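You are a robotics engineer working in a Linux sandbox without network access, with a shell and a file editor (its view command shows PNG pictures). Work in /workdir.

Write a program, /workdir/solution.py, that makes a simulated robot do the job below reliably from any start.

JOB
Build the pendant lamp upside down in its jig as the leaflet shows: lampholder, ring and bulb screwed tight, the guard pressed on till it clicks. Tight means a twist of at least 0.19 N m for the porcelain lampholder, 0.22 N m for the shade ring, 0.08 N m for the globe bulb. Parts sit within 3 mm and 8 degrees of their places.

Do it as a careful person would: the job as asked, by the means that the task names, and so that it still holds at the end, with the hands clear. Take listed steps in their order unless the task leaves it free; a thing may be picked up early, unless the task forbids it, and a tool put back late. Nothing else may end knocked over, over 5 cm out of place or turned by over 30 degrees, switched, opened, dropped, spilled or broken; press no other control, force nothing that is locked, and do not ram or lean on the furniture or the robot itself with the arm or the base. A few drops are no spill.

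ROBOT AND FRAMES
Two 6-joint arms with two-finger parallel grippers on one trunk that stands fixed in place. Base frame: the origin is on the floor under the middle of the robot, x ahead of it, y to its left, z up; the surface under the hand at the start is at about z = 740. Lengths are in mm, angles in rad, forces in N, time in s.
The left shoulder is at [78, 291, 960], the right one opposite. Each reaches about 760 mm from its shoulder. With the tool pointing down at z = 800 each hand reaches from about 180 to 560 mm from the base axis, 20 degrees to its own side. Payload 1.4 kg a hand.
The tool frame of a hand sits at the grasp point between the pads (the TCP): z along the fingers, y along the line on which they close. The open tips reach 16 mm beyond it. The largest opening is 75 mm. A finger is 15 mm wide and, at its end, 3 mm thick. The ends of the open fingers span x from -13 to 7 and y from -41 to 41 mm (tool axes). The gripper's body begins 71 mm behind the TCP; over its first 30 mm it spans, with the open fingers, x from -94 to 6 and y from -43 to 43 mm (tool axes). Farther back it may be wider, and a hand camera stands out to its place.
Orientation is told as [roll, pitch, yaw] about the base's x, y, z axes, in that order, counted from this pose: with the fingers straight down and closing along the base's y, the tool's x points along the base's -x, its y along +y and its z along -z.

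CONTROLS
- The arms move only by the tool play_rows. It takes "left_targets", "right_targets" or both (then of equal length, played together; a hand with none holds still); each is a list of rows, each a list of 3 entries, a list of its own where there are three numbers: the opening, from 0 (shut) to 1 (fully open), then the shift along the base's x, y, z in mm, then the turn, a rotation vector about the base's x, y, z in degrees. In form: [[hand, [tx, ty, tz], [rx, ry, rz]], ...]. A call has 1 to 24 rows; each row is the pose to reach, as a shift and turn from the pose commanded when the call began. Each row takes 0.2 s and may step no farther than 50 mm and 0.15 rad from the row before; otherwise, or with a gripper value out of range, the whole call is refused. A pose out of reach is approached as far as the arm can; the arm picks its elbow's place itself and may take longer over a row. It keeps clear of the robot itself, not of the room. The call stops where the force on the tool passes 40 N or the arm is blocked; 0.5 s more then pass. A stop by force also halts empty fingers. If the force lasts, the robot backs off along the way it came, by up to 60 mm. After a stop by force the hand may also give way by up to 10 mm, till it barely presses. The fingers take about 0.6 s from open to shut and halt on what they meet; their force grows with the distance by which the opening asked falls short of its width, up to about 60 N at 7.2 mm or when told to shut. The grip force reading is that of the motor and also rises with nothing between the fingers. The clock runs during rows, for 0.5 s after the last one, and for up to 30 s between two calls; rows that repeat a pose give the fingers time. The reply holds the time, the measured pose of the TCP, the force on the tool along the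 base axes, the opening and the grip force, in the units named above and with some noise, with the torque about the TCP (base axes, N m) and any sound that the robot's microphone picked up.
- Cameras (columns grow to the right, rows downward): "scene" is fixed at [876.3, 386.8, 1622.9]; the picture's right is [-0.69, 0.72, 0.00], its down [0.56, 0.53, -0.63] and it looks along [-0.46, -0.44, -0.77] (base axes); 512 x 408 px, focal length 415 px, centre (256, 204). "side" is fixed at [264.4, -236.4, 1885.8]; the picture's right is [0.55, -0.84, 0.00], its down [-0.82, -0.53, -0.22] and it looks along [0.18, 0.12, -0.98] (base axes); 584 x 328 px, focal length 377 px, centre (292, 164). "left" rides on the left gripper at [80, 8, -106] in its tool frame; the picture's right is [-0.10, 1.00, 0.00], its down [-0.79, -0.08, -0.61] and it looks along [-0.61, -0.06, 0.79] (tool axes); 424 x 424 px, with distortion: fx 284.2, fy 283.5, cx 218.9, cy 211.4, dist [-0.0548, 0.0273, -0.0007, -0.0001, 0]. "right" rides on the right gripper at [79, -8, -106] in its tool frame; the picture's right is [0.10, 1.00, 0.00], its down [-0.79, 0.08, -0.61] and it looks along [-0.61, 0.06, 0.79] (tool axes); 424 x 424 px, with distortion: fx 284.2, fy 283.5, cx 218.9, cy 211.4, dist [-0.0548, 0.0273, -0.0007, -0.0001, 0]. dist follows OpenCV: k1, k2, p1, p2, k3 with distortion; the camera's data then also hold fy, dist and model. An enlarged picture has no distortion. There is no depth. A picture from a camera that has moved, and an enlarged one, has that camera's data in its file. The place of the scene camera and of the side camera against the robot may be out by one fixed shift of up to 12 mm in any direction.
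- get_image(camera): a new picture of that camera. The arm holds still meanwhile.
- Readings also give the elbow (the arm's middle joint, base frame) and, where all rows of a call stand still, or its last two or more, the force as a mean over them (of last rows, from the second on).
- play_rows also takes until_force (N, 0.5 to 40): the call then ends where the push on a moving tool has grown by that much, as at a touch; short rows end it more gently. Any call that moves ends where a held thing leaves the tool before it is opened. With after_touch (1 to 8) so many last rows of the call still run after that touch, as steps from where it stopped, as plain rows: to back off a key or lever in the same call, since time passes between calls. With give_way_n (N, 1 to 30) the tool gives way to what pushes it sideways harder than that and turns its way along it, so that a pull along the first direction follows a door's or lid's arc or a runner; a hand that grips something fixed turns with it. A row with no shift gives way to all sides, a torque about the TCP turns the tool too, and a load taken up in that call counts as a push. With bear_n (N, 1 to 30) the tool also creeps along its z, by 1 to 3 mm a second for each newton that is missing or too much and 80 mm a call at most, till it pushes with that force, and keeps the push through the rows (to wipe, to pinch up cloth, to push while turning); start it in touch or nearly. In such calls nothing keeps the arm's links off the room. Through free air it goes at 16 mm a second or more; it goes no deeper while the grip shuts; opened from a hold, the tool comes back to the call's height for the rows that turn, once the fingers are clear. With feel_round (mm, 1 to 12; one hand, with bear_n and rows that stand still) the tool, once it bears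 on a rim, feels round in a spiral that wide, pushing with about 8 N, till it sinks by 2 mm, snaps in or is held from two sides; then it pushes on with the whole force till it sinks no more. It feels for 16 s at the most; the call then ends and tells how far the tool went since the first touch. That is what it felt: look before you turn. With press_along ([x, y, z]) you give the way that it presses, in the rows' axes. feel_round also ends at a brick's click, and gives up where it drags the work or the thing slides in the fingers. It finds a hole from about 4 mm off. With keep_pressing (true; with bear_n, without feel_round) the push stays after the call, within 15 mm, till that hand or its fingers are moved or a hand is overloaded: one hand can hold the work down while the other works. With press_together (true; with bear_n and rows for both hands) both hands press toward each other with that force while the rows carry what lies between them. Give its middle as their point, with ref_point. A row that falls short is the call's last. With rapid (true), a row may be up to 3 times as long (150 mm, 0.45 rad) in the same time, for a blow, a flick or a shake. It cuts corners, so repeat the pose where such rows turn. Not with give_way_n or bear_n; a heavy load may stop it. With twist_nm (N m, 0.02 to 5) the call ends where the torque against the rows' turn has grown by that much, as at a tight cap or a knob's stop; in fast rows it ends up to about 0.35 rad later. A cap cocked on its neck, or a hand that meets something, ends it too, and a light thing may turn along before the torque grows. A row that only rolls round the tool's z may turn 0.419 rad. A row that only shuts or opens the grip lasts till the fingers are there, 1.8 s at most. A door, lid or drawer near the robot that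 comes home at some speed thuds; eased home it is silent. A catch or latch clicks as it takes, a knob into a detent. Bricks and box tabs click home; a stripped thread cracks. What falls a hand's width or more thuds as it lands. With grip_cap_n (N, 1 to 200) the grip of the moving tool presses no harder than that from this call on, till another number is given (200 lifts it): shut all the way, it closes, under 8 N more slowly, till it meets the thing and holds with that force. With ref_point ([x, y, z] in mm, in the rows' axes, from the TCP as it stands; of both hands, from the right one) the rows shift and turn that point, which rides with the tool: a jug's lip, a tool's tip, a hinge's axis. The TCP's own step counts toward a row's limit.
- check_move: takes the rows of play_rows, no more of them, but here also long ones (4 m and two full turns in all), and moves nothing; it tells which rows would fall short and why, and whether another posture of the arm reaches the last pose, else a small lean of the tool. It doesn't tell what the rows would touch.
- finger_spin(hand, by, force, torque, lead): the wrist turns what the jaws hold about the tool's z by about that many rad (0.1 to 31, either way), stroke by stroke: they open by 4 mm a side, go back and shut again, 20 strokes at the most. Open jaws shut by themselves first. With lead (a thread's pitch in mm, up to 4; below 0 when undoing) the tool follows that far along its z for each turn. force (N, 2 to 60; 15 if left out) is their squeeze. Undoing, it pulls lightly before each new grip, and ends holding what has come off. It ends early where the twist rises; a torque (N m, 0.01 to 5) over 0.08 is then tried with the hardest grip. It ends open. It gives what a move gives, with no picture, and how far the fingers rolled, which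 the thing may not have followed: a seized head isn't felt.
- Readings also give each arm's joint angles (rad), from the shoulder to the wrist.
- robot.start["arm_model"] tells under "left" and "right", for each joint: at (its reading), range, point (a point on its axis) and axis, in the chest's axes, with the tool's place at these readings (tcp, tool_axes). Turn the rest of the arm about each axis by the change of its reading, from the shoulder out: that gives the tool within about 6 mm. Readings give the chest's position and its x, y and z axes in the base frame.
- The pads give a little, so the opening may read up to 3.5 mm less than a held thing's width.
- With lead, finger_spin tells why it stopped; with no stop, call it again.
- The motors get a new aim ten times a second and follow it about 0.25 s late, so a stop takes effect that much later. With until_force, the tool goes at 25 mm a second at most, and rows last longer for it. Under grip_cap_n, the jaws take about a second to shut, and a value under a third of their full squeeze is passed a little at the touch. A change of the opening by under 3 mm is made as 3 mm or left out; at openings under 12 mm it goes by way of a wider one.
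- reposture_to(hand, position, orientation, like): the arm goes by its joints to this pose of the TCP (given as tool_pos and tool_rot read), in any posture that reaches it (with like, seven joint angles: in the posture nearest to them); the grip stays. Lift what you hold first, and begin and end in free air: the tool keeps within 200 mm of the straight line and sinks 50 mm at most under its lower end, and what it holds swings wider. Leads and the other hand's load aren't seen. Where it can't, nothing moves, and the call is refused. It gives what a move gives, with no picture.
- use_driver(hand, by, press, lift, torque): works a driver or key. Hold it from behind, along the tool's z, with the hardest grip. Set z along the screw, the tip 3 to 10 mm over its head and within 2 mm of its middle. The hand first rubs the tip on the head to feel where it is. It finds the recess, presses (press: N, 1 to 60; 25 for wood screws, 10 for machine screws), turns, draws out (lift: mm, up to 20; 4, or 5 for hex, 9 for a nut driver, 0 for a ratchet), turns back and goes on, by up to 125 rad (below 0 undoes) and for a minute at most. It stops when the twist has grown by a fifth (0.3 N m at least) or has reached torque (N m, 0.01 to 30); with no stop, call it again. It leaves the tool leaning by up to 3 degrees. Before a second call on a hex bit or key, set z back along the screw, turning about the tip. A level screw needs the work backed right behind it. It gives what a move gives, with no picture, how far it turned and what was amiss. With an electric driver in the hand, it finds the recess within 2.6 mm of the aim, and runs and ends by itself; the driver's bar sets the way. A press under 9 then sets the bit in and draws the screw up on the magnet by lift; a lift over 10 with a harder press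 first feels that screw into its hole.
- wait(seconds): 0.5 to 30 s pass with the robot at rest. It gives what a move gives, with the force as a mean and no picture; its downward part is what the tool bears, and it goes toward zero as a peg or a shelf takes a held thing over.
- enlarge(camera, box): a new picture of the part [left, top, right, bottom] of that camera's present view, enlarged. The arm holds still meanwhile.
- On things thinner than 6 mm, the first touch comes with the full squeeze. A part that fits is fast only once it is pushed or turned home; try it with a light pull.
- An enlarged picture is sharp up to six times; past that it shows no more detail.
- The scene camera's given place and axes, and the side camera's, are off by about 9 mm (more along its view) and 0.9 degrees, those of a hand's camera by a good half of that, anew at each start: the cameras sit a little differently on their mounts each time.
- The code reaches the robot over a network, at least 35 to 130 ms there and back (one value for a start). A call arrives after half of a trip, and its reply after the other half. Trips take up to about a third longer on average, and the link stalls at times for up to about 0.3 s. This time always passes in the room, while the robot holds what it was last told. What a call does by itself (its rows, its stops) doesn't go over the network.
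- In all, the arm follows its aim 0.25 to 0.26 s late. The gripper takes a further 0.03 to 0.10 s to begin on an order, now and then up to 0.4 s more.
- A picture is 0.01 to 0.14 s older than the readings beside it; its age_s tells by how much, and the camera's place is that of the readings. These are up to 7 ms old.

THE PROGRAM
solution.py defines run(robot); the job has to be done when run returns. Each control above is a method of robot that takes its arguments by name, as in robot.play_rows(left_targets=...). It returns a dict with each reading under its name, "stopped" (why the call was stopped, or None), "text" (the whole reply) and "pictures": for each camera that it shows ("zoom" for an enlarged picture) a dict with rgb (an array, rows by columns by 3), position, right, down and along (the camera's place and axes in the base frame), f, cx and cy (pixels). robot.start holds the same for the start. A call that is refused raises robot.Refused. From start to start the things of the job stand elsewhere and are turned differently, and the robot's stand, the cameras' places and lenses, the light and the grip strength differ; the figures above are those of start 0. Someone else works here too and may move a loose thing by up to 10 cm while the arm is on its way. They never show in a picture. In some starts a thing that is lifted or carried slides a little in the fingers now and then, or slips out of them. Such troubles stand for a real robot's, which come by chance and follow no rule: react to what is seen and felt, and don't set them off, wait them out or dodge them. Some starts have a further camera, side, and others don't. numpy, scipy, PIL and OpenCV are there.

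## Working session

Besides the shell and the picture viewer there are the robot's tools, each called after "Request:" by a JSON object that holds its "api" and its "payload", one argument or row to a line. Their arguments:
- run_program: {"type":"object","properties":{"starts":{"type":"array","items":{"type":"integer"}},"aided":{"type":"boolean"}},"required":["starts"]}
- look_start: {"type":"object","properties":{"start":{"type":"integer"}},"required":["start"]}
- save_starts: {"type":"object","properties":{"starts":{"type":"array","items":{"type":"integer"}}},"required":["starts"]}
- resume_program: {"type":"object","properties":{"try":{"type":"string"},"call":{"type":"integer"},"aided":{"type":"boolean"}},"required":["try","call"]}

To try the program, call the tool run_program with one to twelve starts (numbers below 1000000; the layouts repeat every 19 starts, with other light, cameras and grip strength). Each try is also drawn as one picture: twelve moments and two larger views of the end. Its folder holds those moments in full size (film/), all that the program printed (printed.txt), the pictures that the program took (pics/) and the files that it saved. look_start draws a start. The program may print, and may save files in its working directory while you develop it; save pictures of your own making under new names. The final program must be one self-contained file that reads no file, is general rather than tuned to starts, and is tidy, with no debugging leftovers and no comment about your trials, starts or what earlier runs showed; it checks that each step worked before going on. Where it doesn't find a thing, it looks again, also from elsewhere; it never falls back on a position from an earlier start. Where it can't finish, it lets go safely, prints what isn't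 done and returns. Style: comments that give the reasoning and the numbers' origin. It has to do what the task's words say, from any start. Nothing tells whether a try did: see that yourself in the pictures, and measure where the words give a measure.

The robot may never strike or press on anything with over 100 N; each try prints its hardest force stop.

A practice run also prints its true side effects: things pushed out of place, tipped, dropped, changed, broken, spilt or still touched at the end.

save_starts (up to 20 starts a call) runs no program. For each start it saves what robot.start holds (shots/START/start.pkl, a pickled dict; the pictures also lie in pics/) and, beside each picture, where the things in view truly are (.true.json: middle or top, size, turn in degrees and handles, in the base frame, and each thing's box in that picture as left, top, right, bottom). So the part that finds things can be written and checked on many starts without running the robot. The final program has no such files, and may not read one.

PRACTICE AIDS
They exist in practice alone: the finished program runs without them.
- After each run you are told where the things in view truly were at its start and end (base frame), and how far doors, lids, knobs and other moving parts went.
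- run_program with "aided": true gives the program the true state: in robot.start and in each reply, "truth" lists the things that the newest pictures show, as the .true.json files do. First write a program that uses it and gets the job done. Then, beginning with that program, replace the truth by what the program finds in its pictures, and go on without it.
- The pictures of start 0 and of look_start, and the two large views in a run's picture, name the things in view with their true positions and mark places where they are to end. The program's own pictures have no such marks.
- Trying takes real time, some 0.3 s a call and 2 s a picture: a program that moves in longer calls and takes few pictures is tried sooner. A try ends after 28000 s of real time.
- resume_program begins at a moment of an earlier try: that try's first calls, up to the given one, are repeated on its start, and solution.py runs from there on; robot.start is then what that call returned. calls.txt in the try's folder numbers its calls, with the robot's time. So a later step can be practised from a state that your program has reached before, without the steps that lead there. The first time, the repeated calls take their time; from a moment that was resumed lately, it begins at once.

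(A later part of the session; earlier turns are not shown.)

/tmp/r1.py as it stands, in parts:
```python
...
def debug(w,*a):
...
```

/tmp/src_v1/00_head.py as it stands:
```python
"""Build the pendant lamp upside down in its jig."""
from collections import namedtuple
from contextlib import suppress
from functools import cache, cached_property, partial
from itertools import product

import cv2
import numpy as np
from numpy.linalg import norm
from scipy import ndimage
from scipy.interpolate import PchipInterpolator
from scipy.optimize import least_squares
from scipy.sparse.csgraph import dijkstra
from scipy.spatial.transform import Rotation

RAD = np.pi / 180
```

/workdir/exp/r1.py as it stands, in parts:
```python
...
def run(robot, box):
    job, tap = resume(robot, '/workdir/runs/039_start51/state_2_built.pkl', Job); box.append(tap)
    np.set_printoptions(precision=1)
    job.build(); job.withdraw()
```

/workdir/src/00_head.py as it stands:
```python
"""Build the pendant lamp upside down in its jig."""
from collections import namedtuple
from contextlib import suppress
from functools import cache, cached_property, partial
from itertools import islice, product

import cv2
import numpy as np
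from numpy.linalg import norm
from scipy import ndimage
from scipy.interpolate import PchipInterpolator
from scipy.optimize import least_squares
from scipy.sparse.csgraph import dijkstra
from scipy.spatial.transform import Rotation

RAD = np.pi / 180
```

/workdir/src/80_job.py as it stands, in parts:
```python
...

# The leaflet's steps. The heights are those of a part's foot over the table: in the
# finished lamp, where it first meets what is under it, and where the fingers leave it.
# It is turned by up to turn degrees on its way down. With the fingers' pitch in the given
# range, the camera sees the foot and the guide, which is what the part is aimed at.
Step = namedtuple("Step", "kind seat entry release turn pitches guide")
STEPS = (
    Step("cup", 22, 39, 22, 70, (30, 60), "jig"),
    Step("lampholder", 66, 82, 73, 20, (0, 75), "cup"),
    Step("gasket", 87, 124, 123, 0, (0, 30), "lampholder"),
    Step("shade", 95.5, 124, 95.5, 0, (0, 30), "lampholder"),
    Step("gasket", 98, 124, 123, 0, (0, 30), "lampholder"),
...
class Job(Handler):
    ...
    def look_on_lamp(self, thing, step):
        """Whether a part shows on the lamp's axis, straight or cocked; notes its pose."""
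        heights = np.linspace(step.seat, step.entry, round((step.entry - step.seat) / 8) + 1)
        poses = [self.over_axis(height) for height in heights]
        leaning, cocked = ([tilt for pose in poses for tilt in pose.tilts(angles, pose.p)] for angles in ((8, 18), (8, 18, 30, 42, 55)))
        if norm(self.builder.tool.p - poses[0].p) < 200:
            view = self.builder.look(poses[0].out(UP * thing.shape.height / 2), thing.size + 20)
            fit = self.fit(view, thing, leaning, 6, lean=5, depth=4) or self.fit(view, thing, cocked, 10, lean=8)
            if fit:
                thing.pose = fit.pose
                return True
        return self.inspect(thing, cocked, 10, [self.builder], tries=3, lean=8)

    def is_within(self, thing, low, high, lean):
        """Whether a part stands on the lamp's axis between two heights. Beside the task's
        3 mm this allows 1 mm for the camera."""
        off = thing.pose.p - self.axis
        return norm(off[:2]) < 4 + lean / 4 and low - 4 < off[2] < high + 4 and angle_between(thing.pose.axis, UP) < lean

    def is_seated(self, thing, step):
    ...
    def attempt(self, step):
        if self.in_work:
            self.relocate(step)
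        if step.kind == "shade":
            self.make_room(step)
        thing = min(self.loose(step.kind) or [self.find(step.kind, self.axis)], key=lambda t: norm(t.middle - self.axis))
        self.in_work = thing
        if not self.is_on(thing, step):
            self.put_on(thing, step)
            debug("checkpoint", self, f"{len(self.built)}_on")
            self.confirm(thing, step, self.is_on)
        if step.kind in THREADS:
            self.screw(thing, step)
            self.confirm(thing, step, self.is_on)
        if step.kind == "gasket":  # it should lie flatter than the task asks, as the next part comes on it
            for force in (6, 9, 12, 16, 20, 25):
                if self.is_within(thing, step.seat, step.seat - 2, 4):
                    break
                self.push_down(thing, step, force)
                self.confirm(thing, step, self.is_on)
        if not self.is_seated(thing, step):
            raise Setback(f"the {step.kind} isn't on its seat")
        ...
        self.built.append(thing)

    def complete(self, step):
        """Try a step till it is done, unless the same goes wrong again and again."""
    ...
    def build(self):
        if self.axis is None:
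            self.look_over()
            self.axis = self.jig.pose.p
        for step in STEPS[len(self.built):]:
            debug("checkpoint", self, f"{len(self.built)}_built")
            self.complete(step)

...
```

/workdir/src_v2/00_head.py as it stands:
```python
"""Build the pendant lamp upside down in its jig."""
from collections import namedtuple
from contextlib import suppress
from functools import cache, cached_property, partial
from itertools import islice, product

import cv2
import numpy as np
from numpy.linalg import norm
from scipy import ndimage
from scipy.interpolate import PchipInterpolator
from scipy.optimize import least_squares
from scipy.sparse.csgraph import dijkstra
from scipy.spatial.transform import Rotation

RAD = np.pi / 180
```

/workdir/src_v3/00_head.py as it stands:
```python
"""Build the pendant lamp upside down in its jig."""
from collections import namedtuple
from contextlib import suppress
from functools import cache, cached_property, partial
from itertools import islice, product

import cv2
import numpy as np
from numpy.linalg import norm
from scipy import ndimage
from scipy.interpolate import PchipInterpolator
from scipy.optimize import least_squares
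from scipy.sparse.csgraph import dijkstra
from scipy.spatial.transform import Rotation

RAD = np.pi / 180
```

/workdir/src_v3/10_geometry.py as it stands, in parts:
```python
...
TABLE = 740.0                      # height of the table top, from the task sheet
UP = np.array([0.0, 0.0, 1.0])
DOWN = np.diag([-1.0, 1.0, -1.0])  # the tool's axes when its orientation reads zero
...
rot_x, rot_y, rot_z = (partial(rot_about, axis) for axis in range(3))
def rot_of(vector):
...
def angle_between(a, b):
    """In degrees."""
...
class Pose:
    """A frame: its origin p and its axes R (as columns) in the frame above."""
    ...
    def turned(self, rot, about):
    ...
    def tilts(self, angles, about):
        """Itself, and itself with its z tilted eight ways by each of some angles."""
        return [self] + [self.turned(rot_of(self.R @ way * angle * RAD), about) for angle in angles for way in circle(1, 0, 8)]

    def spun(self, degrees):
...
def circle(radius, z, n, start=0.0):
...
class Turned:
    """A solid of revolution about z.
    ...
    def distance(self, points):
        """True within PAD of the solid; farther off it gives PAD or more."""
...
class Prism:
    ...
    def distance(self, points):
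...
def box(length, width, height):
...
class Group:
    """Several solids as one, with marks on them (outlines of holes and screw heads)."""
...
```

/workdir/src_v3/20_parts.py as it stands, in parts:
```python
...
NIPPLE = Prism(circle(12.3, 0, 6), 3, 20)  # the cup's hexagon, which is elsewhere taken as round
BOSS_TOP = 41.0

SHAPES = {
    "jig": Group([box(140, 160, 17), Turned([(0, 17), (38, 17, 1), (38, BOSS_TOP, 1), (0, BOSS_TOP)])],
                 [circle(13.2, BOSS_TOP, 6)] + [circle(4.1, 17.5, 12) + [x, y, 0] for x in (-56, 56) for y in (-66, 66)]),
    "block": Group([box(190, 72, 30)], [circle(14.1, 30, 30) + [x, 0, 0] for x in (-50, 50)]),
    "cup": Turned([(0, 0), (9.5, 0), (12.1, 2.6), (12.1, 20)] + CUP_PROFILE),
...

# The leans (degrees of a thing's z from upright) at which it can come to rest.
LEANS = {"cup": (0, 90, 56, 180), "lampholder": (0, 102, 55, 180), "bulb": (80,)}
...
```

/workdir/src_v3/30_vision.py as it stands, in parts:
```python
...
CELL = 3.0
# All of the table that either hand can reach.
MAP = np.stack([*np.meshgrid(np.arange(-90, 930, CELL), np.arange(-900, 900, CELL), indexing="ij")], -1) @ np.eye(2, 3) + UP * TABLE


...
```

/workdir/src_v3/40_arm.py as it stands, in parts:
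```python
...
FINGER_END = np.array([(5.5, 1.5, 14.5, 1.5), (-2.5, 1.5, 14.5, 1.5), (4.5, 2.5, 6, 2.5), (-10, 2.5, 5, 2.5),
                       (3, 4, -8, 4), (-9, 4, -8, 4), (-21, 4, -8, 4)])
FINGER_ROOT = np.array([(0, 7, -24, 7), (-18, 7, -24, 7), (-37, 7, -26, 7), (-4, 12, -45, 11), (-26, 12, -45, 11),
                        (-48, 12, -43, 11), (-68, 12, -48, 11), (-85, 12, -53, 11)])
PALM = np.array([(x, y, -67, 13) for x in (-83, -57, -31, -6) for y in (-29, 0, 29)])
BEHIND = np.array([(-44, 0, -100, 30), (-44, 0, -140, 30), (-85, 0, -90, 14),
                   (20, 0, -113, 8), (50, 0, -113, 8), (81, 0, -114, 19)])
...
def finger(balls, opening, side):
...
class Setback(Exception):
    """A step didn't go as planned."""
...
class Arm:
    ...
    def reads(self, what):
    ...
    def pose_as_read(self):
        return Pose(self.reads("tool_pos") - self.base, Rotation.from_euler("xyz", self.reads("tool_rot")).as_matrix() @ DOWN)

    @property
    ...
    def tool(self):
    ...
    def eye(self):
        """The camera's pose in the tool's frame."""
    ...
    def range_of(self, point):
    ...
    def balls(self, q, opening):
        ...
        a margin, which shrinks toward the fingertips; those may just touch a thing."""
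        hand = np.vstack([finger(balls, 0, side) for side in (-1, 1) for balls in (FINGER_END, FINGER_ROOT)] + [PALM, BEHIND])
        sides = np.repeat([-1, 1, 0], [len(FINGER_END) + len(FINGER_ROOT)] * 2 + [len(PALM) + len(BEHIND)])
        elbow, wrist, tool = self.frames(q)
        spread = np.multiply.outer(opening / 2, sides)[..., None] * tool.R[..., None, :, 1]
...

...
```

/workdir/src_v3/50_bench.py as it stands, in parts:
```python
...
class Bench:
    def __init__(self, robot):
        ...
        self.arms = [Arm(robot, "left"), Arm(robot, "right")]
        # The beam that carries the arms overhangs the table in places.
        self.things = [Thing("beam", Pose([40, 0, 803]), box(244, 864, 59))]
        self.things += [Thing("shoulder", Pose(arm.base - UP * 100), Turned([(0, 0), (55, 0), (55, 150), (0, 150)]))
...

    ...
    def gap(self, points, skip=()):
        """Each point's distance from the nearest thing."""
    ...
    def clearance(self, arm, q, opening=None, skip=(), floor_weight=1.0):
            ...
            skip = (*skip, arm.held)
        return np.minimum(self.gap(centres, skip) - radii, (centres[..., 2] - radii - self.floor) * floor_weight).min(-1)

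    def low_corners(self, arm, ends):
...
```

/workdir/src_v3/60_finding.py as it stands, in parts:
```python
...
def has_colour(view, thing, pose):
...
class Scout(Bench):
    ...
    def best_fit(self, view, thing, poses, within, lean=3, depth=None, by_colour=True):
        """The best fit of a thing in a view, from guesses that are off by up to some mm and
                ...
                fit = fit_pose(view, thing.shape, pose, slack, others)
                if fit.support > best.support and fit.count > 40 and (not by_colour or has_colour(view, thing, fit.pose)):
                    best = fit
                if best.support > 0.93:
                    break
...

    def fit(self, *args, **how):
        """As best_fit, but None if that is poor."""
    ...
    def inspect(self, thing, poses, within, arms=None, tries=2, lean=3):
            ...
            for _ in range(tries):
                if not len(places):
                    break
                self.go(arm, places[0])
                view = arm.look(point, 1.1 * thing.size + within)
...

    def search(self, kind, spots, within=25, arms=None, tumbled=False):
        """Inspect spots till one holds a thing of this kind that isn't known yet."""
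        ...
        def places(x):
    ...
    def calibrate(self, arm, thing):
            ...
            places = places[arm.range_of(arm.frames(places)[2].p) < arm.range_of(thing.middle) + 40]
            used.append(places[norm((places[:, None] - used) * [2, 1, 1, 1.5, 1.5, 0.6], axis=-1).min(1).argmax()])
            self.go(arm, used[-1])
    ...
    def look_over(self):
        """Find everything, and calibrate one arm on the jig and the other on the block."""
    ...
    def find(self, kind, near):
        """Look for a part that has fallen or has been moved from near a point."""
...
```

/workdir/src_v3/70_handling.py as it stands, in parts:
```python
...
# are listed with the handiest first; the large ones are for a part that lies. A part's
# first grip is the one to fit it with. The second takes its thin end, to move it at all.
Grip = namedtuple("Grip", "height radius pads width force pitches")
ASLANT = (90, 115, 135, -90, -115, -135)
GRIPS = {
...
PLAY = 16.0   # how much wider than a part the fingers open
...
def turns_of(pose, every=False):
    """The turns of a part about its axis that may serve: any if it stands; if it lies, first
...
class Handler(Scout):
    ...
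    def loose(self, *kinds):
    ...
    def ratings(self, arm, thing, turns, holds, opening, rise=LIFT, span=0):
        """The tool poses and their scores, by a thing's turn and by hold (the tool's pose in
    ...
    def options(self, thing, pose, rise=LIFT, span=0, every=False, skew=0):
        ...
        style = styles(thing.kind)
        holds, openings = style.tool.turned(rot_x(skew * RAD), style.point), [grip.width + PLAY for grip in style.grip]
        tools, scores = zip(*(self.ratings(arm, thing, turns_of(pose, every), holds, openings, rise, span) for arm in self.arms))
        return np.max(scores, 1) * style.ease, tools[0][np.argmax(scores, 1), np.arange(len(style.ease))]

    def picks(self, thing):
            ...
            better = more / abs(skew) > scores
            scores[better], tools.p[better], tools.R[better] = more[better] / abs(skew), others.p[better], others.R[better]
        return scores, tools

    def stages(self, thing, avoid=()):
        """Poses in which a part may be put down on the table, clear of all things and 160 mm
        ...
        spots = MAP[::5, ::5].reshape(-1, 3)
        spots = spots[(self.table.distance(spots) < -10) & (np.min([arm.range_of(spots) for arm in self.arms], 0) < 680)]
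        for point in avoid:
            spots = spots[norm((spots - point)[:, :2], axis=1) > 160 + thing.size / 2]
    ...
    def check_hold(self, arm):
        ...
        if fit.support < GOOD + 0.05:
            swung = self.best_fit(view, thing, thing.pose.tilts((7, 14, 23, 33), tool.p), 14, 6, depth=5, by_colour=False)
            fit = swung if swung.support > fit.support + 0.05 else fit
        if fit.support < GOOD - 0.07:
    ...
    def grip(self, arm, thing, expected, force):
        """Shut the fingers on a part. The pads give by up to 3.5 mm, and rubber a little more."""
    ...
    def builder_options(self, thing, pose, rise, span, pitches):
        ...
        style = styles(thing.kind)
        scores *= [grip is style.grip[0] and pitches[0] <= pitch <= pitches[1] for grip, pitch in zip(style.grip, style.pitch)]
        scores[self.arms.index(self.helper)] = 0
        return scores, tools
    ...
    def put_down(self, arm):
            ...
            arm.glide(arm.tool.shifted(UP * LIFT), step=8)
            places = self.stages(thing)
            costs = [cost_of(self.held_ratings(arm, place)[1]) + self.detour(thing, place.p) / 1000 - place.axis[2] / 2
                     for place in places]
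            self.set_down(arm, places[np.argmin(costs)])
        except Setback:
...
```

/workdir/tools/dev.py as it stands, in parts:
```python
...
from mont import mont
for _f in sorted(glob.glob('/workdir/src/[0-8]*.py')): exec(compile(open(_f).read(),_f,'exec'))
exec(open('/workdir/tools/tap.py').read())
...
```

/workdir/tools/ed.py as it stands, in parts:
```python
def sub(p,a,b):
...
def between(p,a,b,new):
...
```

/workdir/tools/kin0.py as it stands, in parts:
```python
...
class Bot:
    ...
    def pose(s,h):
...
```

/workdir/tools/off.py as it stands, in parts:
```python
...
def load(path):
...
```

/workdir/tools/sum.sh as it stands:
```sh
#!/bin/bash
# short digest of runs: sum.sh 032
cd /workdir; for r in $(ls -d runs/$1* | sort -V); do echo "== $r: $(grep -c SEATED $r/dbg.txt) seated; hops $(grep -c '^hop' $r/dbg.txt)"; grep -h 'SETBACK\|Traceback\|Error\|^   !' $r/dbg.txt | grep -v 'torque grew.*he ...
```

```bash
cd /workdir; python3 - <<'E'
exec(open('/workdir/tools/ed.py').read())
S='/workdir/src/'
open(S+'00_head.py','w').write(open(S+'00_head.py').read().replace('"""Build the pendant lamp upside down in its jig."""','''"""Build the pendant lamp upside down in its jig.

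The readings miss the true pose of a hand by millimetres and degrees, which is more than the
parts' fits allow. So the hand cameras first look the table over, and from many views of the
jig and the parts block each arm learns how its readings err. All things are located by
fitting their known outlines to pictures. The arm nearer the jig builds the lamp; the other
one brings what lies out of its reach. Each part is looked at before it is gripped, in the
fingers and on the lamp. One that has slipped or been moved is sought and taken again.

Lengths are in mm, forces in N and twists in N m; joint angles are in rad, others in degrees.
"""'''))
sub(S+'10_geometry.py','''        return [self] + [self.turned(rot_of(self.R @ way * angle * RAD), about) for angle in angles for way in circle(1, 0, 8)]
''','''        turns = [rot_of(self.R @ way * angle * RAD) for angle in angles for way in circle(1, 0, 8)]
        return [self] + [self.turned(turn, about) for turn in turns]
''')
sub(S+'20_parts.py','''BOSS_TOP = 41.0
''','''BOSS = Turned([(0, 17), (38, 17, 1), (38, 41, 1), (0, 41)])  # it holds the jig's socket
SCREW_HEADS = [circle(4.1, 17.5, 12) + [x, y, 0] for x in (-56, 56) for y in (-66, 66)]
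''')
between(S+'20_parts.py','    "jig": Group([box(140','    "block": Group','''    "jig": Group([box(140, 160, 17), BOSS], [circle(13.2, BOSS.height, 6)] + SCREW_HEADS),
''')
sub(S+'20_parts.py','''# The leans (degrees of a thing's z from upright) at which it can come to rest.''','''# The leans (of a thing's z from upright) at which its shape lets it come to rest.''')
sub(S+'30_vision.py','''MAP = np.stack([*np.meshgrid(np.arange(-90, 930, CELL), np.arange(-900, 900, CELL), indexing="ij")], -1) @ np.eye(2, 3) + UP * TABLE
''','''MAP = np.moveaxis(np.mgrid[-90:930:CELL, -900:900:CELL], 0, -1) @ np.eye(2, 3) + UP * TABLE
''')
sub(S+'40_arm.py','''        return Pose(self.reads("tool_pos") - self.base, Rotation.from_euler("xyz", self.reads("tool_rot")).as_matrix() @ DOWN)
''','''        turn = Rotation.from_euler("xyz", self.reads("tool_rot")).as_matrix()
        return Pose(self.reads("tool_pos") - self.base, turn @ DOWN)
''')
sub(S+'40_arm.py','''        hand = np.vstack([finger(balls, 0, side) for side in (-1, 1) for balls in (FINGER_END, FINGER_ROOT)] + [PALM, BEHIND])
        sides = np.repeat([-1, 1, 0], [len(FINGER_END) + len(FINGER_ROOT)] * 2 + [len(PALM) + len(BEHIND)])
''','''        whole, body = np.vstack([FINGER_END, FINGER_ROOT]), np.vstack([PALM, BEHIND])
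        hand = np.vstack([finger(whole, 0, -1), finger(whole, 0, 1), body])
        sides = np.repeat([-1, 1, 0], [len(whole), len(whole), len(body)])
''')
sub(S+'50_bench.py','''        return np.minimum(self.gap(centres, skip) - radii, (centres[..., 2] - radii - self.floor) * floor_weight).min(-1)
''','''        over_floor = centres[..., 2] - radii - self.floor
        return np.minimum(self.gap(centres, skip) - radii, over_floor * floor_weight).min(-1)
''')
sub(S+'50_bench.py','''        # The beam that carries the arms overhangs the table in places.
''','''        # The robot's own beam, as measured in pictures. It overhangs the table in places.
''')
sub(S+'60_finding.py','''                if fit.support > best.support and fit.count > 40 and (not by_colour or has_colour(view, thing, fit.pose)):
                    best = fit
''','''                is_better = fit.support > best.support and fit.count > 40
                if is_better and (not by_colour or has_colour(view, thing, fit.pose)):
                    best = fit
''')
sub(S+'60_finding.py','''            used.append(places[norm(''','''            if not len(places):
                break
            used.append(places[norm(''')
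sub(S+'70_handling.py','''        holds, openings = style.tool.turned(rot_x(skew * RAD), style.point), [grip.width + PLAY for grip in style.grip]
        tools, scores = zip(*(self.ratings(arm, thing, turns_of(pose, every), holds, openings, rise, span) for arm in self.arms))
''','''        turns, holds = turns_of(pose, every), style.tool.turned(rot_x(skew * RAD), style.point)
        openings = [grip.width + PLAY for grip in style.grip]
        tools, scores = zip(*(self.ratings(arm, thing, turns, holds, openings, rise, span) for arm in self.arms))
''')
sub(S+'70_handling.py','''            scores[better], tools.p[better], tools.R[better] = more[better] / abs(skew), others.p[better], others.R[better]
''','''            scores[better] = more[better] / abs(skew)
            tools.p[better], tools.R[better] = others.p[better], others.R[better]
''')
sub(S+'70_handling.py','''        spots = spots[(self.table.distance(spots) < -10) & (np.min([arm.range_of(spots) for arm in self.arms], 0) < 680)]
''','''        in_reach = np.min([arm.range_of(spots) for arm in self.arms], 0) < 680
        spots = spots[in_reach & (self.table.distance(spots) < -10)]
''')
sub(S+'70_handling.py','''            swung = self.best_fit(view, thing, thing.pose.tilts((7, 14, 23, 33), tool.p), 14, 6, depth=5, by_colour=False)
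''','''            poses = thing.pose.tilts((7, 14, 23, 33), tool.p)
            swung = self.best_fit(view, thing, poses, 14, 6, depth=5, by_colour=False)
''')
sub(S+'70_handling.py','''        scores *= [grip is style.grip[0] and pitches[0] <= pitch <= pitches[1] for grip, pitch in zip(style.grip, style.pitch)]
''','''        scores *= [grip is style.grip[0] for grip in style.grip]
        scores *= (pitches[0] <= style.pitch) & (style.pitch <= pitches[1])
''')
sub(S+'70_handling.py','''            places = self.stages(thing)
            costs =''','''            places = self.stages(thing)
            if not places:
                raise Setback("there is no room on the table")
            costs =''')
sub(S+'70_handling.py','''# first grip is the one to fit it with. The second takes its thin end, to move it at all.
''','''# first grip is the one to fit it with. The second takes its thin end, to move it at all.
# The soft gasket and the glass are gripped lightly; the wide parts hard, lest they tip.
''')
sub(S+'80_job.py','''        leaning, cocked = ([tilt for pose in poses for tilt in pose.tilts(angles, pose.p)] for angles in ((8, 18), (8, 18, 30, 42, 55)))
''','''        leaning = [tilt for pose in poses for tilt in pose.tilts((8, 18), pose.p)]
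        cocked = [tilt for pose in poses for tilt in pose.tilts((8, 18, 30, 42, 55), pose.p)]
''')
sub(S+'80_job.py','''        return norm(off[:2]) < 4 + lean / 4 and low - 4 < off[2] < high + 4 and angle_between(thing.pose.axis, UP) < lean
''','''        is_upright = angle_between(thing.pose.axis, UP) < lean
        return is_upright and norm(off[:2]) < 4 + lean / 4 and low - 4 < off[2] < high + 4
''')
sub(S+'80_job.py','''        thing = min(self.loose(step.kind) or [self.find(step.kind, self.axis)], key=lambda t: norm(t.middle - self.axis))
        self.in_work = thing
''','''        things = self.loose(step.kind) or [self.find(step.kind, self.axis)]
        thing = self.in_work = min(things, key=lambda t: norm(t.middle - self.axis))
''')
sub(S+'80_job.py','''# The leaflet's steps. The heights are those of a part's foot over the table: in the
# finished lamp, where it first meets what is under it, and where the fingers leave it.
# It is turned by up to turn degrees on its way down. With the fingers' pitch in the given
# range, the camera sees the foot and the guide, which is what the part is aimed at.
''','''# The leaflet's steps. The heights follow from the parts' sizes, and are those of a part's
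# foot over the table: in the finished lamp, where it first meets what is under it, and
# where the fingers leave it. It is turned by up to turn degrees on its way down. With the
# fingers' pitch in the given range, the camera sees the foot and the guide, which is what
# the part is aimed at.
''')
sub(S+'80_job.py','''        if self.axis is None:
            self.look_over()
            self.axis = self.jig.pose.p
        for step in STEPS[len(self.built):]:
''','''        self.look_over()
        self.axis = self.jig.pose.p
        for step in STEPS:
''')
E
cat >> tools/tap.py <<'E'
def build_on(job):
    for step in STEPS[len(job.built):]:
        debug("checkpoint", job, f"{len(job.built)}_built"); job.complete(step)
E
sed -i 's/job.build(); job.withdraw()/build_on(job); job.withdraw()/' exp/r1.py; grep -ln "\.build()" tools/*.py exp/*.py | tr '\n' ' '; grep -n "BOSS_TOP" src/*.py
cat src/[0-9]*.py | grep -v '^ *debug(' > /tmp/f.py; grep -n '.\{121,\}' /tmp/f.py | cut -c1-160; python3 - <<'E'
import ast,re
s=open('/tmp/f.py').read(); t=ast.parse(s)
names=[n.name for n in ast.walk(t) if isinstance(n,(ast.FunctionDef,ast.ClassDef))]
names+=[x.id for n in t.body if isinstance(n,ast.Assign) for tg in n.targets for x in ast.walk(tg) if isinstance(x,ast.Name)]
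names+=[(a.asname or a.name) for n in t.body if isinstance(n,(ast.Import,ast.ImportFrom)) for a in n.names]
print('unused:',[n for n in names if len(re.findall(r'\b'+n+r'\b',s))<2])
for f in ast.walk(t):
    if isinstance(f,ast.FunctionDef):
        st={x.id for x in ast.walk(f) if isinstance(x,ast.Name) and isinstance(x.ctx,ast.Store)}|{a.arg for a in f.args.args}
        ld={x.id for x in ast.walk(f) if isinstance(x,ast.Name) and isinstance(x.ctx,ast.Load)}
        u=st-ld-{'_','self'}
        if u: print(f.name,u)
ns={}; exec(s,ns); import numpy as np
M=np.stack([*np.meshgrid(np.arange(-90,930,3.),np.arange(-900,900,3.),indexing="ij")],-1)@np.eye(2,3)+ns['UP']*740
print(np.array_equal(M,ns['MAP']), ns['BOSS'].height)
E
```

```text
tools/mc.py unused: ['__getitem__', '__mul__']
edges {'eye'}Traceback (most recent call last):
  File "<stdin>", line 13, in <module>
  File "<string>", line 7, in <module>
NameError: name 'np' is not defined
```

```bash
cd /workdir; python3 - <<'E'
s=open('/workdir/src_v3/00_head.py').read().replace('"""Build the pendant lamp upside down in its jig."""','''"""Build the pendant lamp upside down in its jig.

The readings miss the true pose of a hand by millimetres and degrees, which is more than the
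parts' fits allow. So the hand cameras first look the table over, and from many views of the
jig and the parts block each arm learns how its readings err. All things are located by
fitting their known outlines to pictures. The arm nearer the jig builds the lamp; the other
one brings what lies out of its reach. Each part is looked at before it is gripped, in the
fingers and on the lamp. One that has slipped or been moved is sought and taken again.

Lengths are in mm, forces in N and twists in N m. Joint angles are in rad; the leans, pitches
and turns of parts and fingers are in degrees.
"""''')
open('/workdir/src/00_head.py','w').write(s)
E
cat src/[0-9]*.py | grep -v '^ *debug(' > /tmp/f.py; python3 - <<'E'
import ast,re
s=open('/tmp/f.py').read(); t=ast.parse(s)
names=[(a.asname or a.name) for n in t.body if isinstance(n,(ast.Import,ast.ImportFrom)) for a in n.names]
print('unused:',[n for n in names if len(re.findall(r'\b'+n+r'\b',s))<2], len(names))
ns={}; exec(s,ns); import numpy as np
M=np.stack([*np.meshgrid(np.arange(-90,930,3.),np.arange(-900,900,3.),indexing="ij")],-1)@np.eye(2,3)+ns['UP']*740
print(np.array_equal(M,ns['MAP']), ns['BOSS'].height)
E
grep -n "build()" tools/mc.py; tools/build.sh exp/full.py
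```

```text
unused: [] 15
True 41.0
67:        try: job.build(); job.withdraw()
```

Request:
{"api": "run_program", "payload": {
  "starts": [75,76,77,78,80,81]
}}

```text
start 75: the program ran to its end; ended at 1318 s after 548 calls; force stops 0; side effects: none; picture: runs/046_start75/film.png
truly, at the start (base frame, mm): socket cup middle [348.0, -230.0, 770.0], turned 57.0 degrees; shade gasket middle [385.0, -312.0, 744.0], turned -1.0 degrees; dome shade middle [554.0, -96.0, 777.0], turned -15.0 degrees; shade gasket middle [346.0, -510.0, 744.0], turned -99.0 degrees; porcelain lampholder middle [485.0, 141.0, 769.0], turned 39.0 degrees; shade ring middle [364.0, -689.0, 747.0], turned -58.0 degrees; globe bulb middle [354.0, 146.0, 759.0], turned 130.0 degrees; wire guard middle [559.0, -627.0, 771.0], turned -16.0 degrees; parts block middle [355.0, -70.0, 755.0], turned -90.0 degrees
truly, at the end (base frame, mm): socket cup middle [510.0, -320.0, 792.0], turned 26.0 degrees; shade gasket middle [509.0, -320.0, 831.0], turned -36.0 degrees; dome shade middle [510.0, -320.0, 873.0], turned -17.0 degrees; shade gasket middle [510.0, -321.0, 842.0], turned -137.0 degrees; porcelain lampholder middle [510.0, -320.0, 835.0], turned -46.0 degrees; shade ring middle [510.0, -320.0, 853.0], turned -71.0 degrees; globe bulb middle [510.0, -320.0, 883.0], turned 145.0 degrees; wire guard middle [510.0, -320.0, 934.0], turned 25.0 degrees
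truly, parts that move: brown mailer right inner wall turns from 90 (shut) to 0 (open) degrees: 0 at the start, 0 to 0 on the way, 0 at the end; brown mailer right wall top turns from 90 (shut) to 0 (open) degrees: 0 at the start, 0 to 0 on the way, 0 at the end; brown mailer right front ear turns from 90 (shut) to 0 (open) degrees: -0 at the start, -0 to -0 on the way, -0 at the end
Setback: the cup isn't in the fingers as it should be.
The lamp is built.

start 76: the program ran to its end; ended at 1511 s after 636 calls; force stops 0; side effects: none; picture: runs/046_start76/film.png
truly, at the start (base frame, mm): socket cup middle [639.0, -93.0, 770.0], turned 78.0 degrees; shade gasket middle [409.0, -232.0, 744.0], turned 119.0 degrees; dome shade middle [618.0, 181.0, 777.0], turned 174.0 degrees; shade gasket middle [363.0, -524.0, 744.0], turned -69.0 degrees; porcelain lampholder middle [445.0, 287.0, 769.0], turned 33.0 degrees; shade ring middle [354.0, -641.0, 747.0], turned -98.0 degrees; globe bulb middle [464.0, -32.0, 759.0], turned 37.0 degrees; wire guard middle [533.0, -555.0, 771.0], turned -175.0 degrees; parts block middle [355.0, 30.0, 755.0], turned -90.0 degrees
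truly, at the end (base frame, mm): socket cup middle [510.0, -220.0, 792.0], turned 30.0 degrees; shade gasket middle [511.0, -221.0, 831.0], turned -174.0 degrees; dome shade middle [510.0, -219.0, 873.0], turned -167.0 degrees; shade gasket middle [510.0, -220.0, 842.0], turned -80.0 degrees; porcelain lampholder middle [510.0, -220.0, 835.0], turned -115.0 degrees; shade ring middle [510.0, -220.0, 853.0], turned -99.0 degrees; globe bulb middle [510.0, -220.0, 883.0], turned 128.0 degrees; wire guard middle [510.0, -219.0, 934.0], turned -118.0 degrees; oak floor sample middle [350.0, 820.0, 748.0], turned -98.0 degrees
Setback: the lampholder isn't in the fingers as it should be.
Setback: the guard doesn't click.
The lamp is built.

start 77: the program ran to its end; ended at 1308 s after 555 calls; force stops 0; side effects: none; picture: runs/046_start77/film.png
truly, at the start (base frame, mm): socket cup middle [365.0, -221.0, 766.0], turned 130.0 degrees; shade gasket middle [512.0, -408.0, 744.0], turned -77.0 degrees; dome shade middle [602.0, 58.0, 777.0], turned 12.0 degrees; shade gasket middle [441.0, -219.0, 744.0], turned 62.0 degrees; porcelain lampholder middle [417.0, 157.0, 769.0], turned 41.0 degrees; shade ring middle [394.0, -568.0, 747.0], turned -100.0 degrees; globe bulb middle [526.0, -162.0, 759.0], turned 136.0 degrees; wire guard middle [580.0, -587.0, 771.0], turned -170.0 degrees; parts block middle [405.0, -20.0, 755.0], turned -90.0 degrees
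truly, at the end (base frame, mm): socket cup middle [560.0, -270.0, 792.0], turned -34.0 degrees; shade gasket middle [560.0, -271.0, 842.0], turned -76.0 degrees; dome shade middle [559.0, -270.0, 873.0], turned -63.0 degrees; shade gasket middle [561.0, -270.0, 831.0], turned 56.0 degrees; porcelain lampholder middle [560.0, -270.0, 835.0], turned -83.0 degrees; shade ring middle [560.0, -270.0, 853.0], turned -106.0 degrees; globe bulb middle [560.0, -270.0, 883.0], turned 152.0 degrees; wire guard middle [559.0, -270.0, 934.0], turned -119.0 degrees; oak floor sample middle [400.0, 770.0, 748.0], turned -98.0 degrees
Setback: the bulb has slipped out of the fingers.
The lamp is built.

start 78: the program ran to its end; ended at 1375 s after 567 calls; force stops 0; side effects: none; picture: runs/046_start78/film.png
truly, at the start (base frame, mm): socket cup middle [653.0, -22.0, 767.0], turned -48.0 degrees; shade gasket middle [311.0, -275.0, 744.0], turned -132.0 degrees; dome shade middle [632.0, -273.0, 777.0], turned 164.0 degrees; shade gasket middle [213.0, -396.0, 744.0], turned -102.0 degrees; porcelain lampholder middle [681.0, 33.0, 769.0], turned -160.0 degrees; shade ring middle [61.0, -581.0, 747.0], turned -145.0 degrees; globe bulb middle [395.0, -309.0, 759.0], turned 50.0 degrees; wire guard middle [272.0, -645.0, 771.0], turned -127.0 degrees; parts block middle [501.0, -110.0, 755.0], turned -133.0 degrees
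truly, at the end (base frame, mm): socket cup middle [453.0, -410.0, 792.0], turned -137.0 degrees; shade gasket middle [453.0, -411.0, 831.0], turned -130.0 degrees; dome shade middle [452.0, -410.0, 873.0], turned -128.0 degrees; shade gasket middle [452.0, -410.0, 842.0], turned -137.0 degrees; porcelain lampholder middle [453.0, -410.0, 835.0], turned -163.0 degrees; shade ring middle [453.0, -410.0, 853.0], turned -149.0 degrees; globe bulb middle [453.0, -410.0, 883.0], turned 166.0 degrees; wire guard middle [452.0, -410.0, 934.0], turned -124.0 degrees
Setback: the guard isn't where it was.
The lamp is built.

start 80: the program ran to its end; ended at 1478 s after 611 calls; force stops 0; side effects: none; picture: runs/046_start80/film.png
truly, at the start (base frame, mm): socket cup middle [430.0, -299.0, 770.0], turned 46.0 degrees; shade gasket middle [660.0, -181.0, 744.0], turned 22.0 degrees; dome shade middle [600.0, -7.0, 777.0], turned 7.0 degrees; shade gasket middle [547.0, -388.0, 744.0], turned 55.0 degrees; porcelain lampholder middle [388.0, 274.0, 769.0], turned 16.0 degrees; shade ring middle [415.0, -627.0, 747.0], turned -102.0 degrees; globe bulb middle [452.0, -209.0, 759.0], turned -161.0 degrees; wire guard middle [617.0, -574.0, 771.0], turned -73.0 degrees; parts block middle [405.0, -20.0, 755.0], turned -90.0 degrees
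truly, at the end (base frame, mm): socket cup middle [560.0, -271.0, 792.0], turned 30.0 degrees; shade gasket middle [560.0, -270.0, 842.0], turned 22.0 degrees; dome shade middle [560.0, -270.0, 873.0], turned 9.0 degrees; shade gasket middle [560.0, -270.0, 831.0], turned 53.0 degrees; porcelain lampholder middle [560.0, -271.0, 835.0], turned -104.0 degrees; shade ring middle [560.0, -271.0, 853.0], turned -110.0 degrees; globe bulb middle [560.0, -271.0, 883.0], turned 168.0 degrees; wire guard middle [560.0, -270.0, 934.0], turned -69.0 degrees; oak floor sample middle [400.0, 770.0, 748.0], turned -98.0 degrees
Setback: the gasket has slipped out of the fingers.
Setback: the ring isn't where it was.
Setback: the bulb has slipped out of the fingers.
The lamp is built.

start 81: the program ran to its end; ended at 1415 s after 591 calls; force stops 0; side effects: none; picture: runs/046_start81/film.png
truly, at the start (base frame, mm): socket cup middle [590.0, -250.0, 770.0], turned 7.0 degrees; shade gasket middle [373.0, -439.0, 744.0], turned 101.0 degrees; dome shade middle [759.0, -89.0, 777.0], turned 21.0 degrees; shade gasket middle [223.0, -389.0, 744.0], turned -168.0 degrees; porcelain lampholder middle [645.0, 88.0, 769.0], turned 18.0 degrees; shade ring middle [305.0, -331.0, 747.0], turned -55.0 degrees; globe bulb middle [399.0, -155.0, 759.0], turned 74.0 degrees; wire guard middle [268.0, -628.0, 771.0], turned -126.0 degrees; parts block middle [520.0, -53.0, 755.0], turned -135.0 degrees
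truly, at the end (base frame, mm): socket cup middle [453.0, -340.0, 792.0], turned -18.0 degrees; shade gasket middle [453.0, -339.0, 831.0], turned 76.0 degrees; dome shade middle [452.0, -339.0, 873.0], turned 69.0 degrees; shade gasket middle [453.0, -339.0, 842.0], turned 120.0 degrees; porcelain lampholder middle [453.0, -340.0, 835.0], turned 4.0 degrees; shade ring middle [453.0, -340.0, 853.0], turned 173.0 degrees; globe bulb middle [453.0, -340.0, 883.0], turned 118.0 degrees; wire guard middle [452.0, -339.0, 934.0], turned -124.0 degrees
The lamp is built.
```

```bash
cd /workdir; tools/sum.sh 046 130 8; sed -n '/CHECKPOINT 7_built/,/SEATED guard/p' runs/046_start76/dbg.txt | cut -c1-150 | head -60
```

```text
== runs/046_start75: 8 seated; hops 10
      1 SETBACK the cup isn't in the fingers as it should be
      1    ! right stopped: stopped in row 8 (right hand): the held thing left the tool; the commanded pose is now the measured one | hear
== runs/046_start76: 8 seated; hops 12
      1 SETBACK the lampholder isn't in the fingers as it should be
      1 SETBACK the guard doesn't click
      1    ! right stopped: stopped in row 16 (right hand): the force on the tool changed by as much as was asked; the commanded pose now 
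== runs/046_start77: 8 seated; hops 10
      1    ! right stopped: stopped in row 7 (right hand): the held thing left the tool; the commanded pose is now the measured one | hear
      1 SETBACK the bulb has slipped out of the fingers
== runs/046_start78: 8 seated; hops 11
      1 SETBACK the guard isn't where it was
== runs/046_start80: 8 seated; hops 13
      1    ! right stopped: stopped in row 7 (right hand): the held thing left the tool; the commanded pose is now the measured one | hear
      1 SETBACK the gasket has slipped out of the fingers
      1 SETBACK the ring isn't where it was
      1    ! right stopped: stopped in row 6 (right hand): the held thing left the tool; the commanded pose is now the measured one | hear
      1 SETBACK the bulb has slipped out of the fingers
== runs/046_start81: 8 seated; hops 10
CHECKPOINT 7_built after call 565
hop guard right 0 30 pick 0.65 cost 1.42 None
fit#110 right guard 0.8 313 [ 527.9 -558.1  741. ] [ 0.   0.3 57.3]
fit#111 right guard 0.73 310 [ 527.4 -558.1  741.2] [ 0.   0.4 57.3]
grip guard 24.8 59.8
fit#112 right guard 0.9 300 [ 525.  -556.8  773.8] [ 0.5  0.  57.3]
hold guard [-0.6 -0.2 -0.8] [-0.3 -0.1 57.3]
bring 0.9976091157521877
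fit#113 right guard 0.89 307 [ 501.9 -223.3  945.7] [-0.6  0.2 57.3]
hold guard [1.5 0.  1.6] [-1.  -0.  57.3]
fit#114 right shade 0.84 113 [ 505.2 -223.5  834.8] [-0.1 -0.6 57.3]
sight shade [ 0.6 -0.8 -0.7]
fit#115 right guard 0.9 302 [ 505.  -224.9  923. ] [ 0.1 -0.  57.3]
hold guard [-0.1  0.1  0.3] [ 0.1 -0.  57.3]
h13 [-0.2 -0.4 13.5] t 1399.7 tool [ 501.6 -224.8  984.3] part [ 504.8 -224.7  918.8] F [2.8 1.1 0.1] Fm [3.9 0.6 0.7] M [-0.  0. -0.] w 24.6 59.6 sto
h6 [0.2 0.  6.8] t 1401.0 tool [ 501.8 -224.3  977.6] part [ 505.2 -224.3  912.1] F [ 0.3 -0.5  0. ] Fm [ 0.7  0.4 -0.2] M [-0.  0.  0.] w 24.6 60.2 s
h0 [1.5 0.6 1.3] t 1402.4 tool [ 502.8 -224.1  972.1] part [ 506.6 -223.7  906.5] F [2.6 1.5 2. ] Fm [4.2 0.9 2.5] M [0.  0.2 0. ] w 24.6 60.2 stop No
fit#116 right guard 0.87 246 [ 505.1 -223.5  906.4] [ 1.5 -0.4 57.3]
hold guard [-0.5  0.2  0.3] [ 1.8 -0.  57.3]
lowered [0.1 0.8 1.1] [ 1.5 -0.4 57.3]
f4 t 1404.9 tool [ 504.1 -222.3  971. ] part [ 507.4 -221.6  905.4] F [ 3.9 -0.1  6.9] Fm [3.7 0.6 5.4] M [0.1 0.2 0.1] w 24.6 59.8 stop None 
f10 t 1406.9 tool [ 506.1 -222.4  970.2] part [ 510.2 -221.6  904.5] F [ 1.8 -0.8 11.4] Fm [ 1.7 -0.1  9.9] M [0.  0.2 0. ] w 24.6 60.0 stop None 
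f14 t 1408.8 tool [ 507.4 -222.7  969.2] part [ 512.1 -222.   903.6] F [-0.2 -0.7 13.3] Fm [-0.2 -0.5 13.9] M [0.1 0.2 0.1] w 24.6 59.9 stop None 
f18 t 1410.8 tool [ 508.9 -223.1  968.2] part [ 514.4 -222.4  902.7] F [-3.9 -0.3 18.5] Fm [-2.7 -0.9 17.4] M [0.1 0.2 0.1] w 24.5 60.0 stop None 
f21 t 1412.8 tool [ 510.  -223.6  967.5] part [ 515.9 -222.9  902.1] F [-6.  -1.1 18.6] Fm [-5.  -1.1 19.7] M [0.1 0.2 0.1] w 24.5 60.0 stop None 
f24 t 1414.7 tool [ 511.8 -223.5  965.6] part [ 518.4 -222.9  900.2] F [-6.8 -1.9 21.9] Fm [-7.1 -1.6 22.2] M [0.1 0.2 0.1] w 24.5 59.9 stop None 
f27 t 1416.7 tool [ 516.1 -223.2  961.2] part [ 524.1 -222.6  896. ] F [-7.7 -1.9 23.8] Fm [-7.7 -1.9 23.7] M [0.1 0.1 0.2] w 24.6 60.5 stop None 
f30 t 1418.6 tool [ 518.4 -223.5  957.6] part [ 527.1 -223.1  892.4] F [-10.8  -2.9  28. ] Fm [-9.6 -2.3 27.2] M [0.1 0.1 0.2] w 24.6 60.0 stop None 
f30 t 1420.5 tool [ 521.8 -223.2  957.2] part [ 531.7 -222.8  892.2] F [-9.  -2.1 27.2] Fm [-9.6 -2.5 28.7] M [0.1 0.  0.3] w 24.6 60.0 stop None 
SETBACK the guard doesn't click
bring 0.9970988697496384
   ! right stopped: stopped in row 16 (right hand): the force on the tool changed by as much as was asked; the commanded pose now lies on the row's li
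fit#117 right guard 0.94 316 [391.9 -34.5 754.9] [ 4.  -7.7 56.6]
hop guard right 0 40 pick 0.58 cost 1.51 None
fit#118 right guard 0.81 297 [389.9 -33.8 755.8] [ 3.9 -7.7 56.6]
fit#119 right guard 0.86 329 [391.4 -35.1 755.7] [ 3.9 -7.8 56.6]
grip guard 25.0 60.8
fit#120 right guard 0.84 329 [390.3 -35.5 789. ] [ 3.8 -7.7 56.6]
hold guard [-0.4 -0.6 -1.4] [ 0.1 -0.1 57.3]
bring 0.9983576384447282
fit#121 right guard 0.85 331 [ 502.2 -223.4  947.4] [ 1.   0.3 57.3]
hold guard [ 0.2  0.7 -0.4] [ 0.2  0.2 57.3]
fit#122 right shade 0.9 103 [ 505.1 -223.3  834.7] [-0.5 -0.5 57.3]
sight shade [-0.  -0.4 -0.8]
fit#123 right guard 0.85 327 [ 504.4 -224.   924.6] [-0.1  0.1 57.3]
hold guard [ 0.  -0.1  0.1] [-0.1  0.  57.3]
h13 [ 0.4  0.3 13.5] t 1477.4 tool [ 500.5 -223.9  980.9] part [ 504.8 -223.6  918.8] F [ 1.4 -0.5  0.1] Fm [0.9 0.5 0.4] M [-0.1  0.1  0. ] w 25.0 60
h6 [-0.9  0.   6.6] t 1478.7 tool [ 499.6 -224.   973.9] part [ 503.5 -223.9  911.8] F [-0.1  0.6  0. ] Fm [ 0.5  0.2 -0.3] M [-0.  0.  0.] w 25.0 59.
h0 [0.7 0.1 1.6] t 1480.1 tool [ 500.9 -224.   968.9] part [ 505.1 -223.8  906.8] F [-0.7  0.2  0.2] Fm [0.1 0.5 0.8] M [-0.   0.1 -0. ] w 25.0 60.5 s
fit#124 right guard 0.9 258 [ 504.8 -223.5  906.8] [ 0.  -0.2 57.3]
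hold guard [ 0.1  0.2 -0.1] [ 0.1 -0.1 57.3]
lowered [0.4 0.5 1.6] [ 0.  -0.2 57.3]
f4 t 1482.6 tool [ 502.7 -224.   964.7] part [ 507.2 -223.5  902.6] F [-0.7  0.2  5.2] Fm [0.1 0.5 4.8] M [-0.1  0.2 -0. ] w 25.0 60.6 stop None 
f10 t 1484.6 tool [ 508.1 -223.6  963.9] part [ 514.4 -223.2  902.1] F [-1.4  0.2  9.4] Fm [-0.7  0.7  9.5] M [-0.1  0.3  0. ] w 25.0 59.8 stop None 
f14 t 1486.5 tool [ 510.7 -223.6  963. ] part [ 518.2 -223.1  901.2] F [-3.3  0.5 13.3] Fm [-3.4  0.3 13.4] M [-0.3  0.2 -0.1] w 25.0 59.7 stop None 
f18 t 1488.5 tool [ 512.9 -223.4  961.9] part [ 521.5 -222.7  900.3] F [-8.9 -0.2 16.8] Fm [-7.4 -0.4 16.8] M [-0.2  0.2 -0.1] w 25.0 60.0 stop None 
f21 t 1490.5 tool [ 516.8 -223.2  960.2] part [ 526.4 -222.5  898.8] F [-9.  -0.2 19.1] Fm [-9.  -0.4 19.6] M [-0.2  0.2 -0.1] w 25.0 60.2 stop None 
f24 t 1492.4 tool [ 520.2 -223.2  955.8] part [ 531.1 -222.7  894.5] F [-9.6 -0.3 20.7] Fm [-9.3 -0.1 20.8] M [-0.2  0.2 -0.1] w 24.8 60.0 stop None 
   ! right stopped: None | heard: snap F [-13.7  -1.1  26.4] M [-0.2  0.1 -0. ] w 24.8
f27 t 1494.4 tool [ 519.9 -223.   953.9] part [ 530.9 -222.6  892.7] F [-13.7  -1.1  26.4] Fm [-13.7  -0.7  26.2] M [-0.2  0.1 -0. ] w 24.8 60.3 stop 
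```

```bash
cd /workdir; python3 - <<'E'
import glob,re
for r in sorted(glob.glob('runs/03[4-9]_*')+glob.glob('runs/04[0-9]_*')):
    try: L=open(r+'/dbg.txt').read().split('\n')
    except: continue
    f=[l for l in L if re.match(r'f\d+ ',l)]
    if f:
        g=lambda l,k:[float(x) for x in re.search(k+r' \[(.*?)\]',l)[1].split()]
        a,b=g(f[0],'tool'),g(f[-1],'tool')
        print(r[5:].replace('_start','/'),f[-1].split()[0],'n',len(f),'F',g(f[-1],'Fm'),'moved',[round(y-x) for x,y in zip(a,b)],end=' || ' if int(r[-1])%2 else '\n')
E
python3 - <<'E'
import pickle,numpy as np
np.set_printoptions(precision=0,suppress=True)
L=pickle.load(open('/workdir/runs/046_start76/log.pkl','rb'))
print()
for i,(n,kw,r) in enumerate(L):
    if n=='play_rows' and 1418<r['t']<1452:
        rows=kw.get('right_targets'); print(i,r['t'],len(rows),np.array(rows[-1][1]),np.array(r['right_tool_pos']),np.array(r['right_contact_force']),r['right_width'],{k:v for k,v in kw.items() if 'targ' not in k},(r['stopped'] or '')[:30])
E
```

```text
034/0 f21 n 5 F [-10.7, -1.1, 19.9] moved [6, 0, -4]
034/1 f21 n 5 F [-8.1, -0.1, 20.1] moved [6, 0, -5] || 034/2 f21 n 5 F [-1.9, 0.5, 20.2] moved [1, 0, -3]
034/5 f18 n 4 F [-5.9, 0.4, 17.7] moved [3, -1, -3] || 034/6 f21 n 5 F [-8.2, -1.6, 19.6] moved [10, 0, -5]
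034/7 f21 n 5 F [-5.2, 0.9, 20.1] moved [2, -1, -3] || 036/42 f27 n 7 F [-19.5, -1.3, 24.8] moved [19, 0, -13]
036/46 f24 n 6 F [-10.9, 0.1, 21.5] moved [12, 0, -8]
036/47 f21 n 5 F [-9.2, -0.1, 19.5] moved [9, 0, -5] || 036/48 f21 n 5 F [-6.1, -0.1, 20.2] moved [2, 0, -4]
036/49 f21 n 5 F [-6.3, -0.2, 20.0] moved [6, 0, -5] || 039/50 f21 n 5 F [-2.4, -0.1, 19.4] moved [2, 0, -3]
039/52 f21 n 5 F [-7.7, 1.0, 20.0] moved [3, 0, -4]
039/53 f21 n 5 F [-5.3, -0.5, 19.5] moved [3, 0, -4] || 039/54 f21 n 5 F [-6.7, -0.6, 20.9] moved [3, 0, -4]
039/55 f21 n 5 F [-9.7, 0.9, 18.6] moved [16, -1, -5] || 039/56 f21 n 5 F [-6.6, 0.2, 19.9] moved [3, 0, -4]
041/57 f24 n 6 F [-15.3, -1.9, 22.1] moved [17, 0, -11] || 041/62 f24 n 6 F [-10.8, 0.4, 22.2] moved [11, -1, -8]
042/63 f21 n 5 F [-8.1, -1.7, 19.7] moved [9, -1, -5] || 042/66 f21 n 5 F [-9.9, -0.5, 19.7] moved [8, 0, -5]
042/67 f21 n 5 F [-6.0, -0.5, 20.3] moved [2, 0, -4] || 042/69 f21 n 5 F [-4.1, -0.3, 20.1] moved [3, 0, -4] || 042/79 f21 n 5 F [-6.6, -0.4, 20.0] moved [3, 0, -5] || 042/89 f21 n 5 F [-3.1, 0.9, 20.1] moved [2, -1, -3] || 043/68 f21 n 5 F [-4.9, 0.1, 19.9] moved [4, 0, -4]
043/71 f21 n 5 F [-6.6, 0.9, 20.0] moved [4, 1, -4] || 044/72 f21 n 5 F [-4.5, 0.2, 19.8] moved [5, 0, -4]
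044/73 f21 n 5 F [-6.5, -0.7, 20.6] moved [6, 0, -4] || 044/74 f24 n 6 F [-12.8, 2.7, 20.9] moved [16, 2, -11]
046/75 f21 n 5 F [-6.7, 0.4, 20.4] moved [4, 0, -4] || 046/76 f27 n 16 F [-13.7, -0.7, 26.2] moved [16, -1, -17]
046/77 f21 n 5 F [-7.1, -0.5, 20.0] moved [4, 0, -5] || 046/78 f21 n 5 F [-6.6, 0.3, 19.8] moved [7, -1, -4]
046/80 f21 n 5 F [-8.6, -0.9, 19.9] moved [5, 1, -4]
046/81 f21 n 5 F [-6.1, 0.3, 19.8] moved [5, 0, -4] || 
594 1418.6 7 [-0.  0. -0.] [ 522. -220.  963.] [-11.  -3.  28.] 24.6 {'bear_n': 30, 'press_along': [0, 0, -1]} 
595 1420.5 7 [-0.  0. -0.] [ 525. -219.  963.] [-9. -2. 27.] 24.6 {'bear_n': 30, 'press_along': [0, 0, -1]} 
596 1422.5 7 [-0. -0. 35.] [ 517. -219.  976.] [-3. -1. -1.] 24.6 {} 
597 1427.7 18 [-107.  183.   34.] [ 399.  -39. 1004.] [-3. -2. -3.] 24.6 {} 
598 1435.7 18 [   0.    2. -188.] [404. -31. 831.] [-3. -4. -2.] 24.7 {'until_force': 10} stopped in row 16 (right hand)
599 1437.3 4 [-0.  0.  0.] [404. -31. 832.] [ 2.  2. -1.] 42.7 {'grip_cap_n': 60} 
600 1440.0 11 [-18.  -1.  68.] [386. -32. 899.] [ 2.  3. -1.] 42.7 {} 
601 1442.4 8 [-47. -15.  59.] [340. -47. 958.] [-3. -2. -1.] 42.7 {} 
603 1444.7 7 [ 21.   6. -20.] [360. -43. 939.] [-2. -2.  0.] 42.7 {} 
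```

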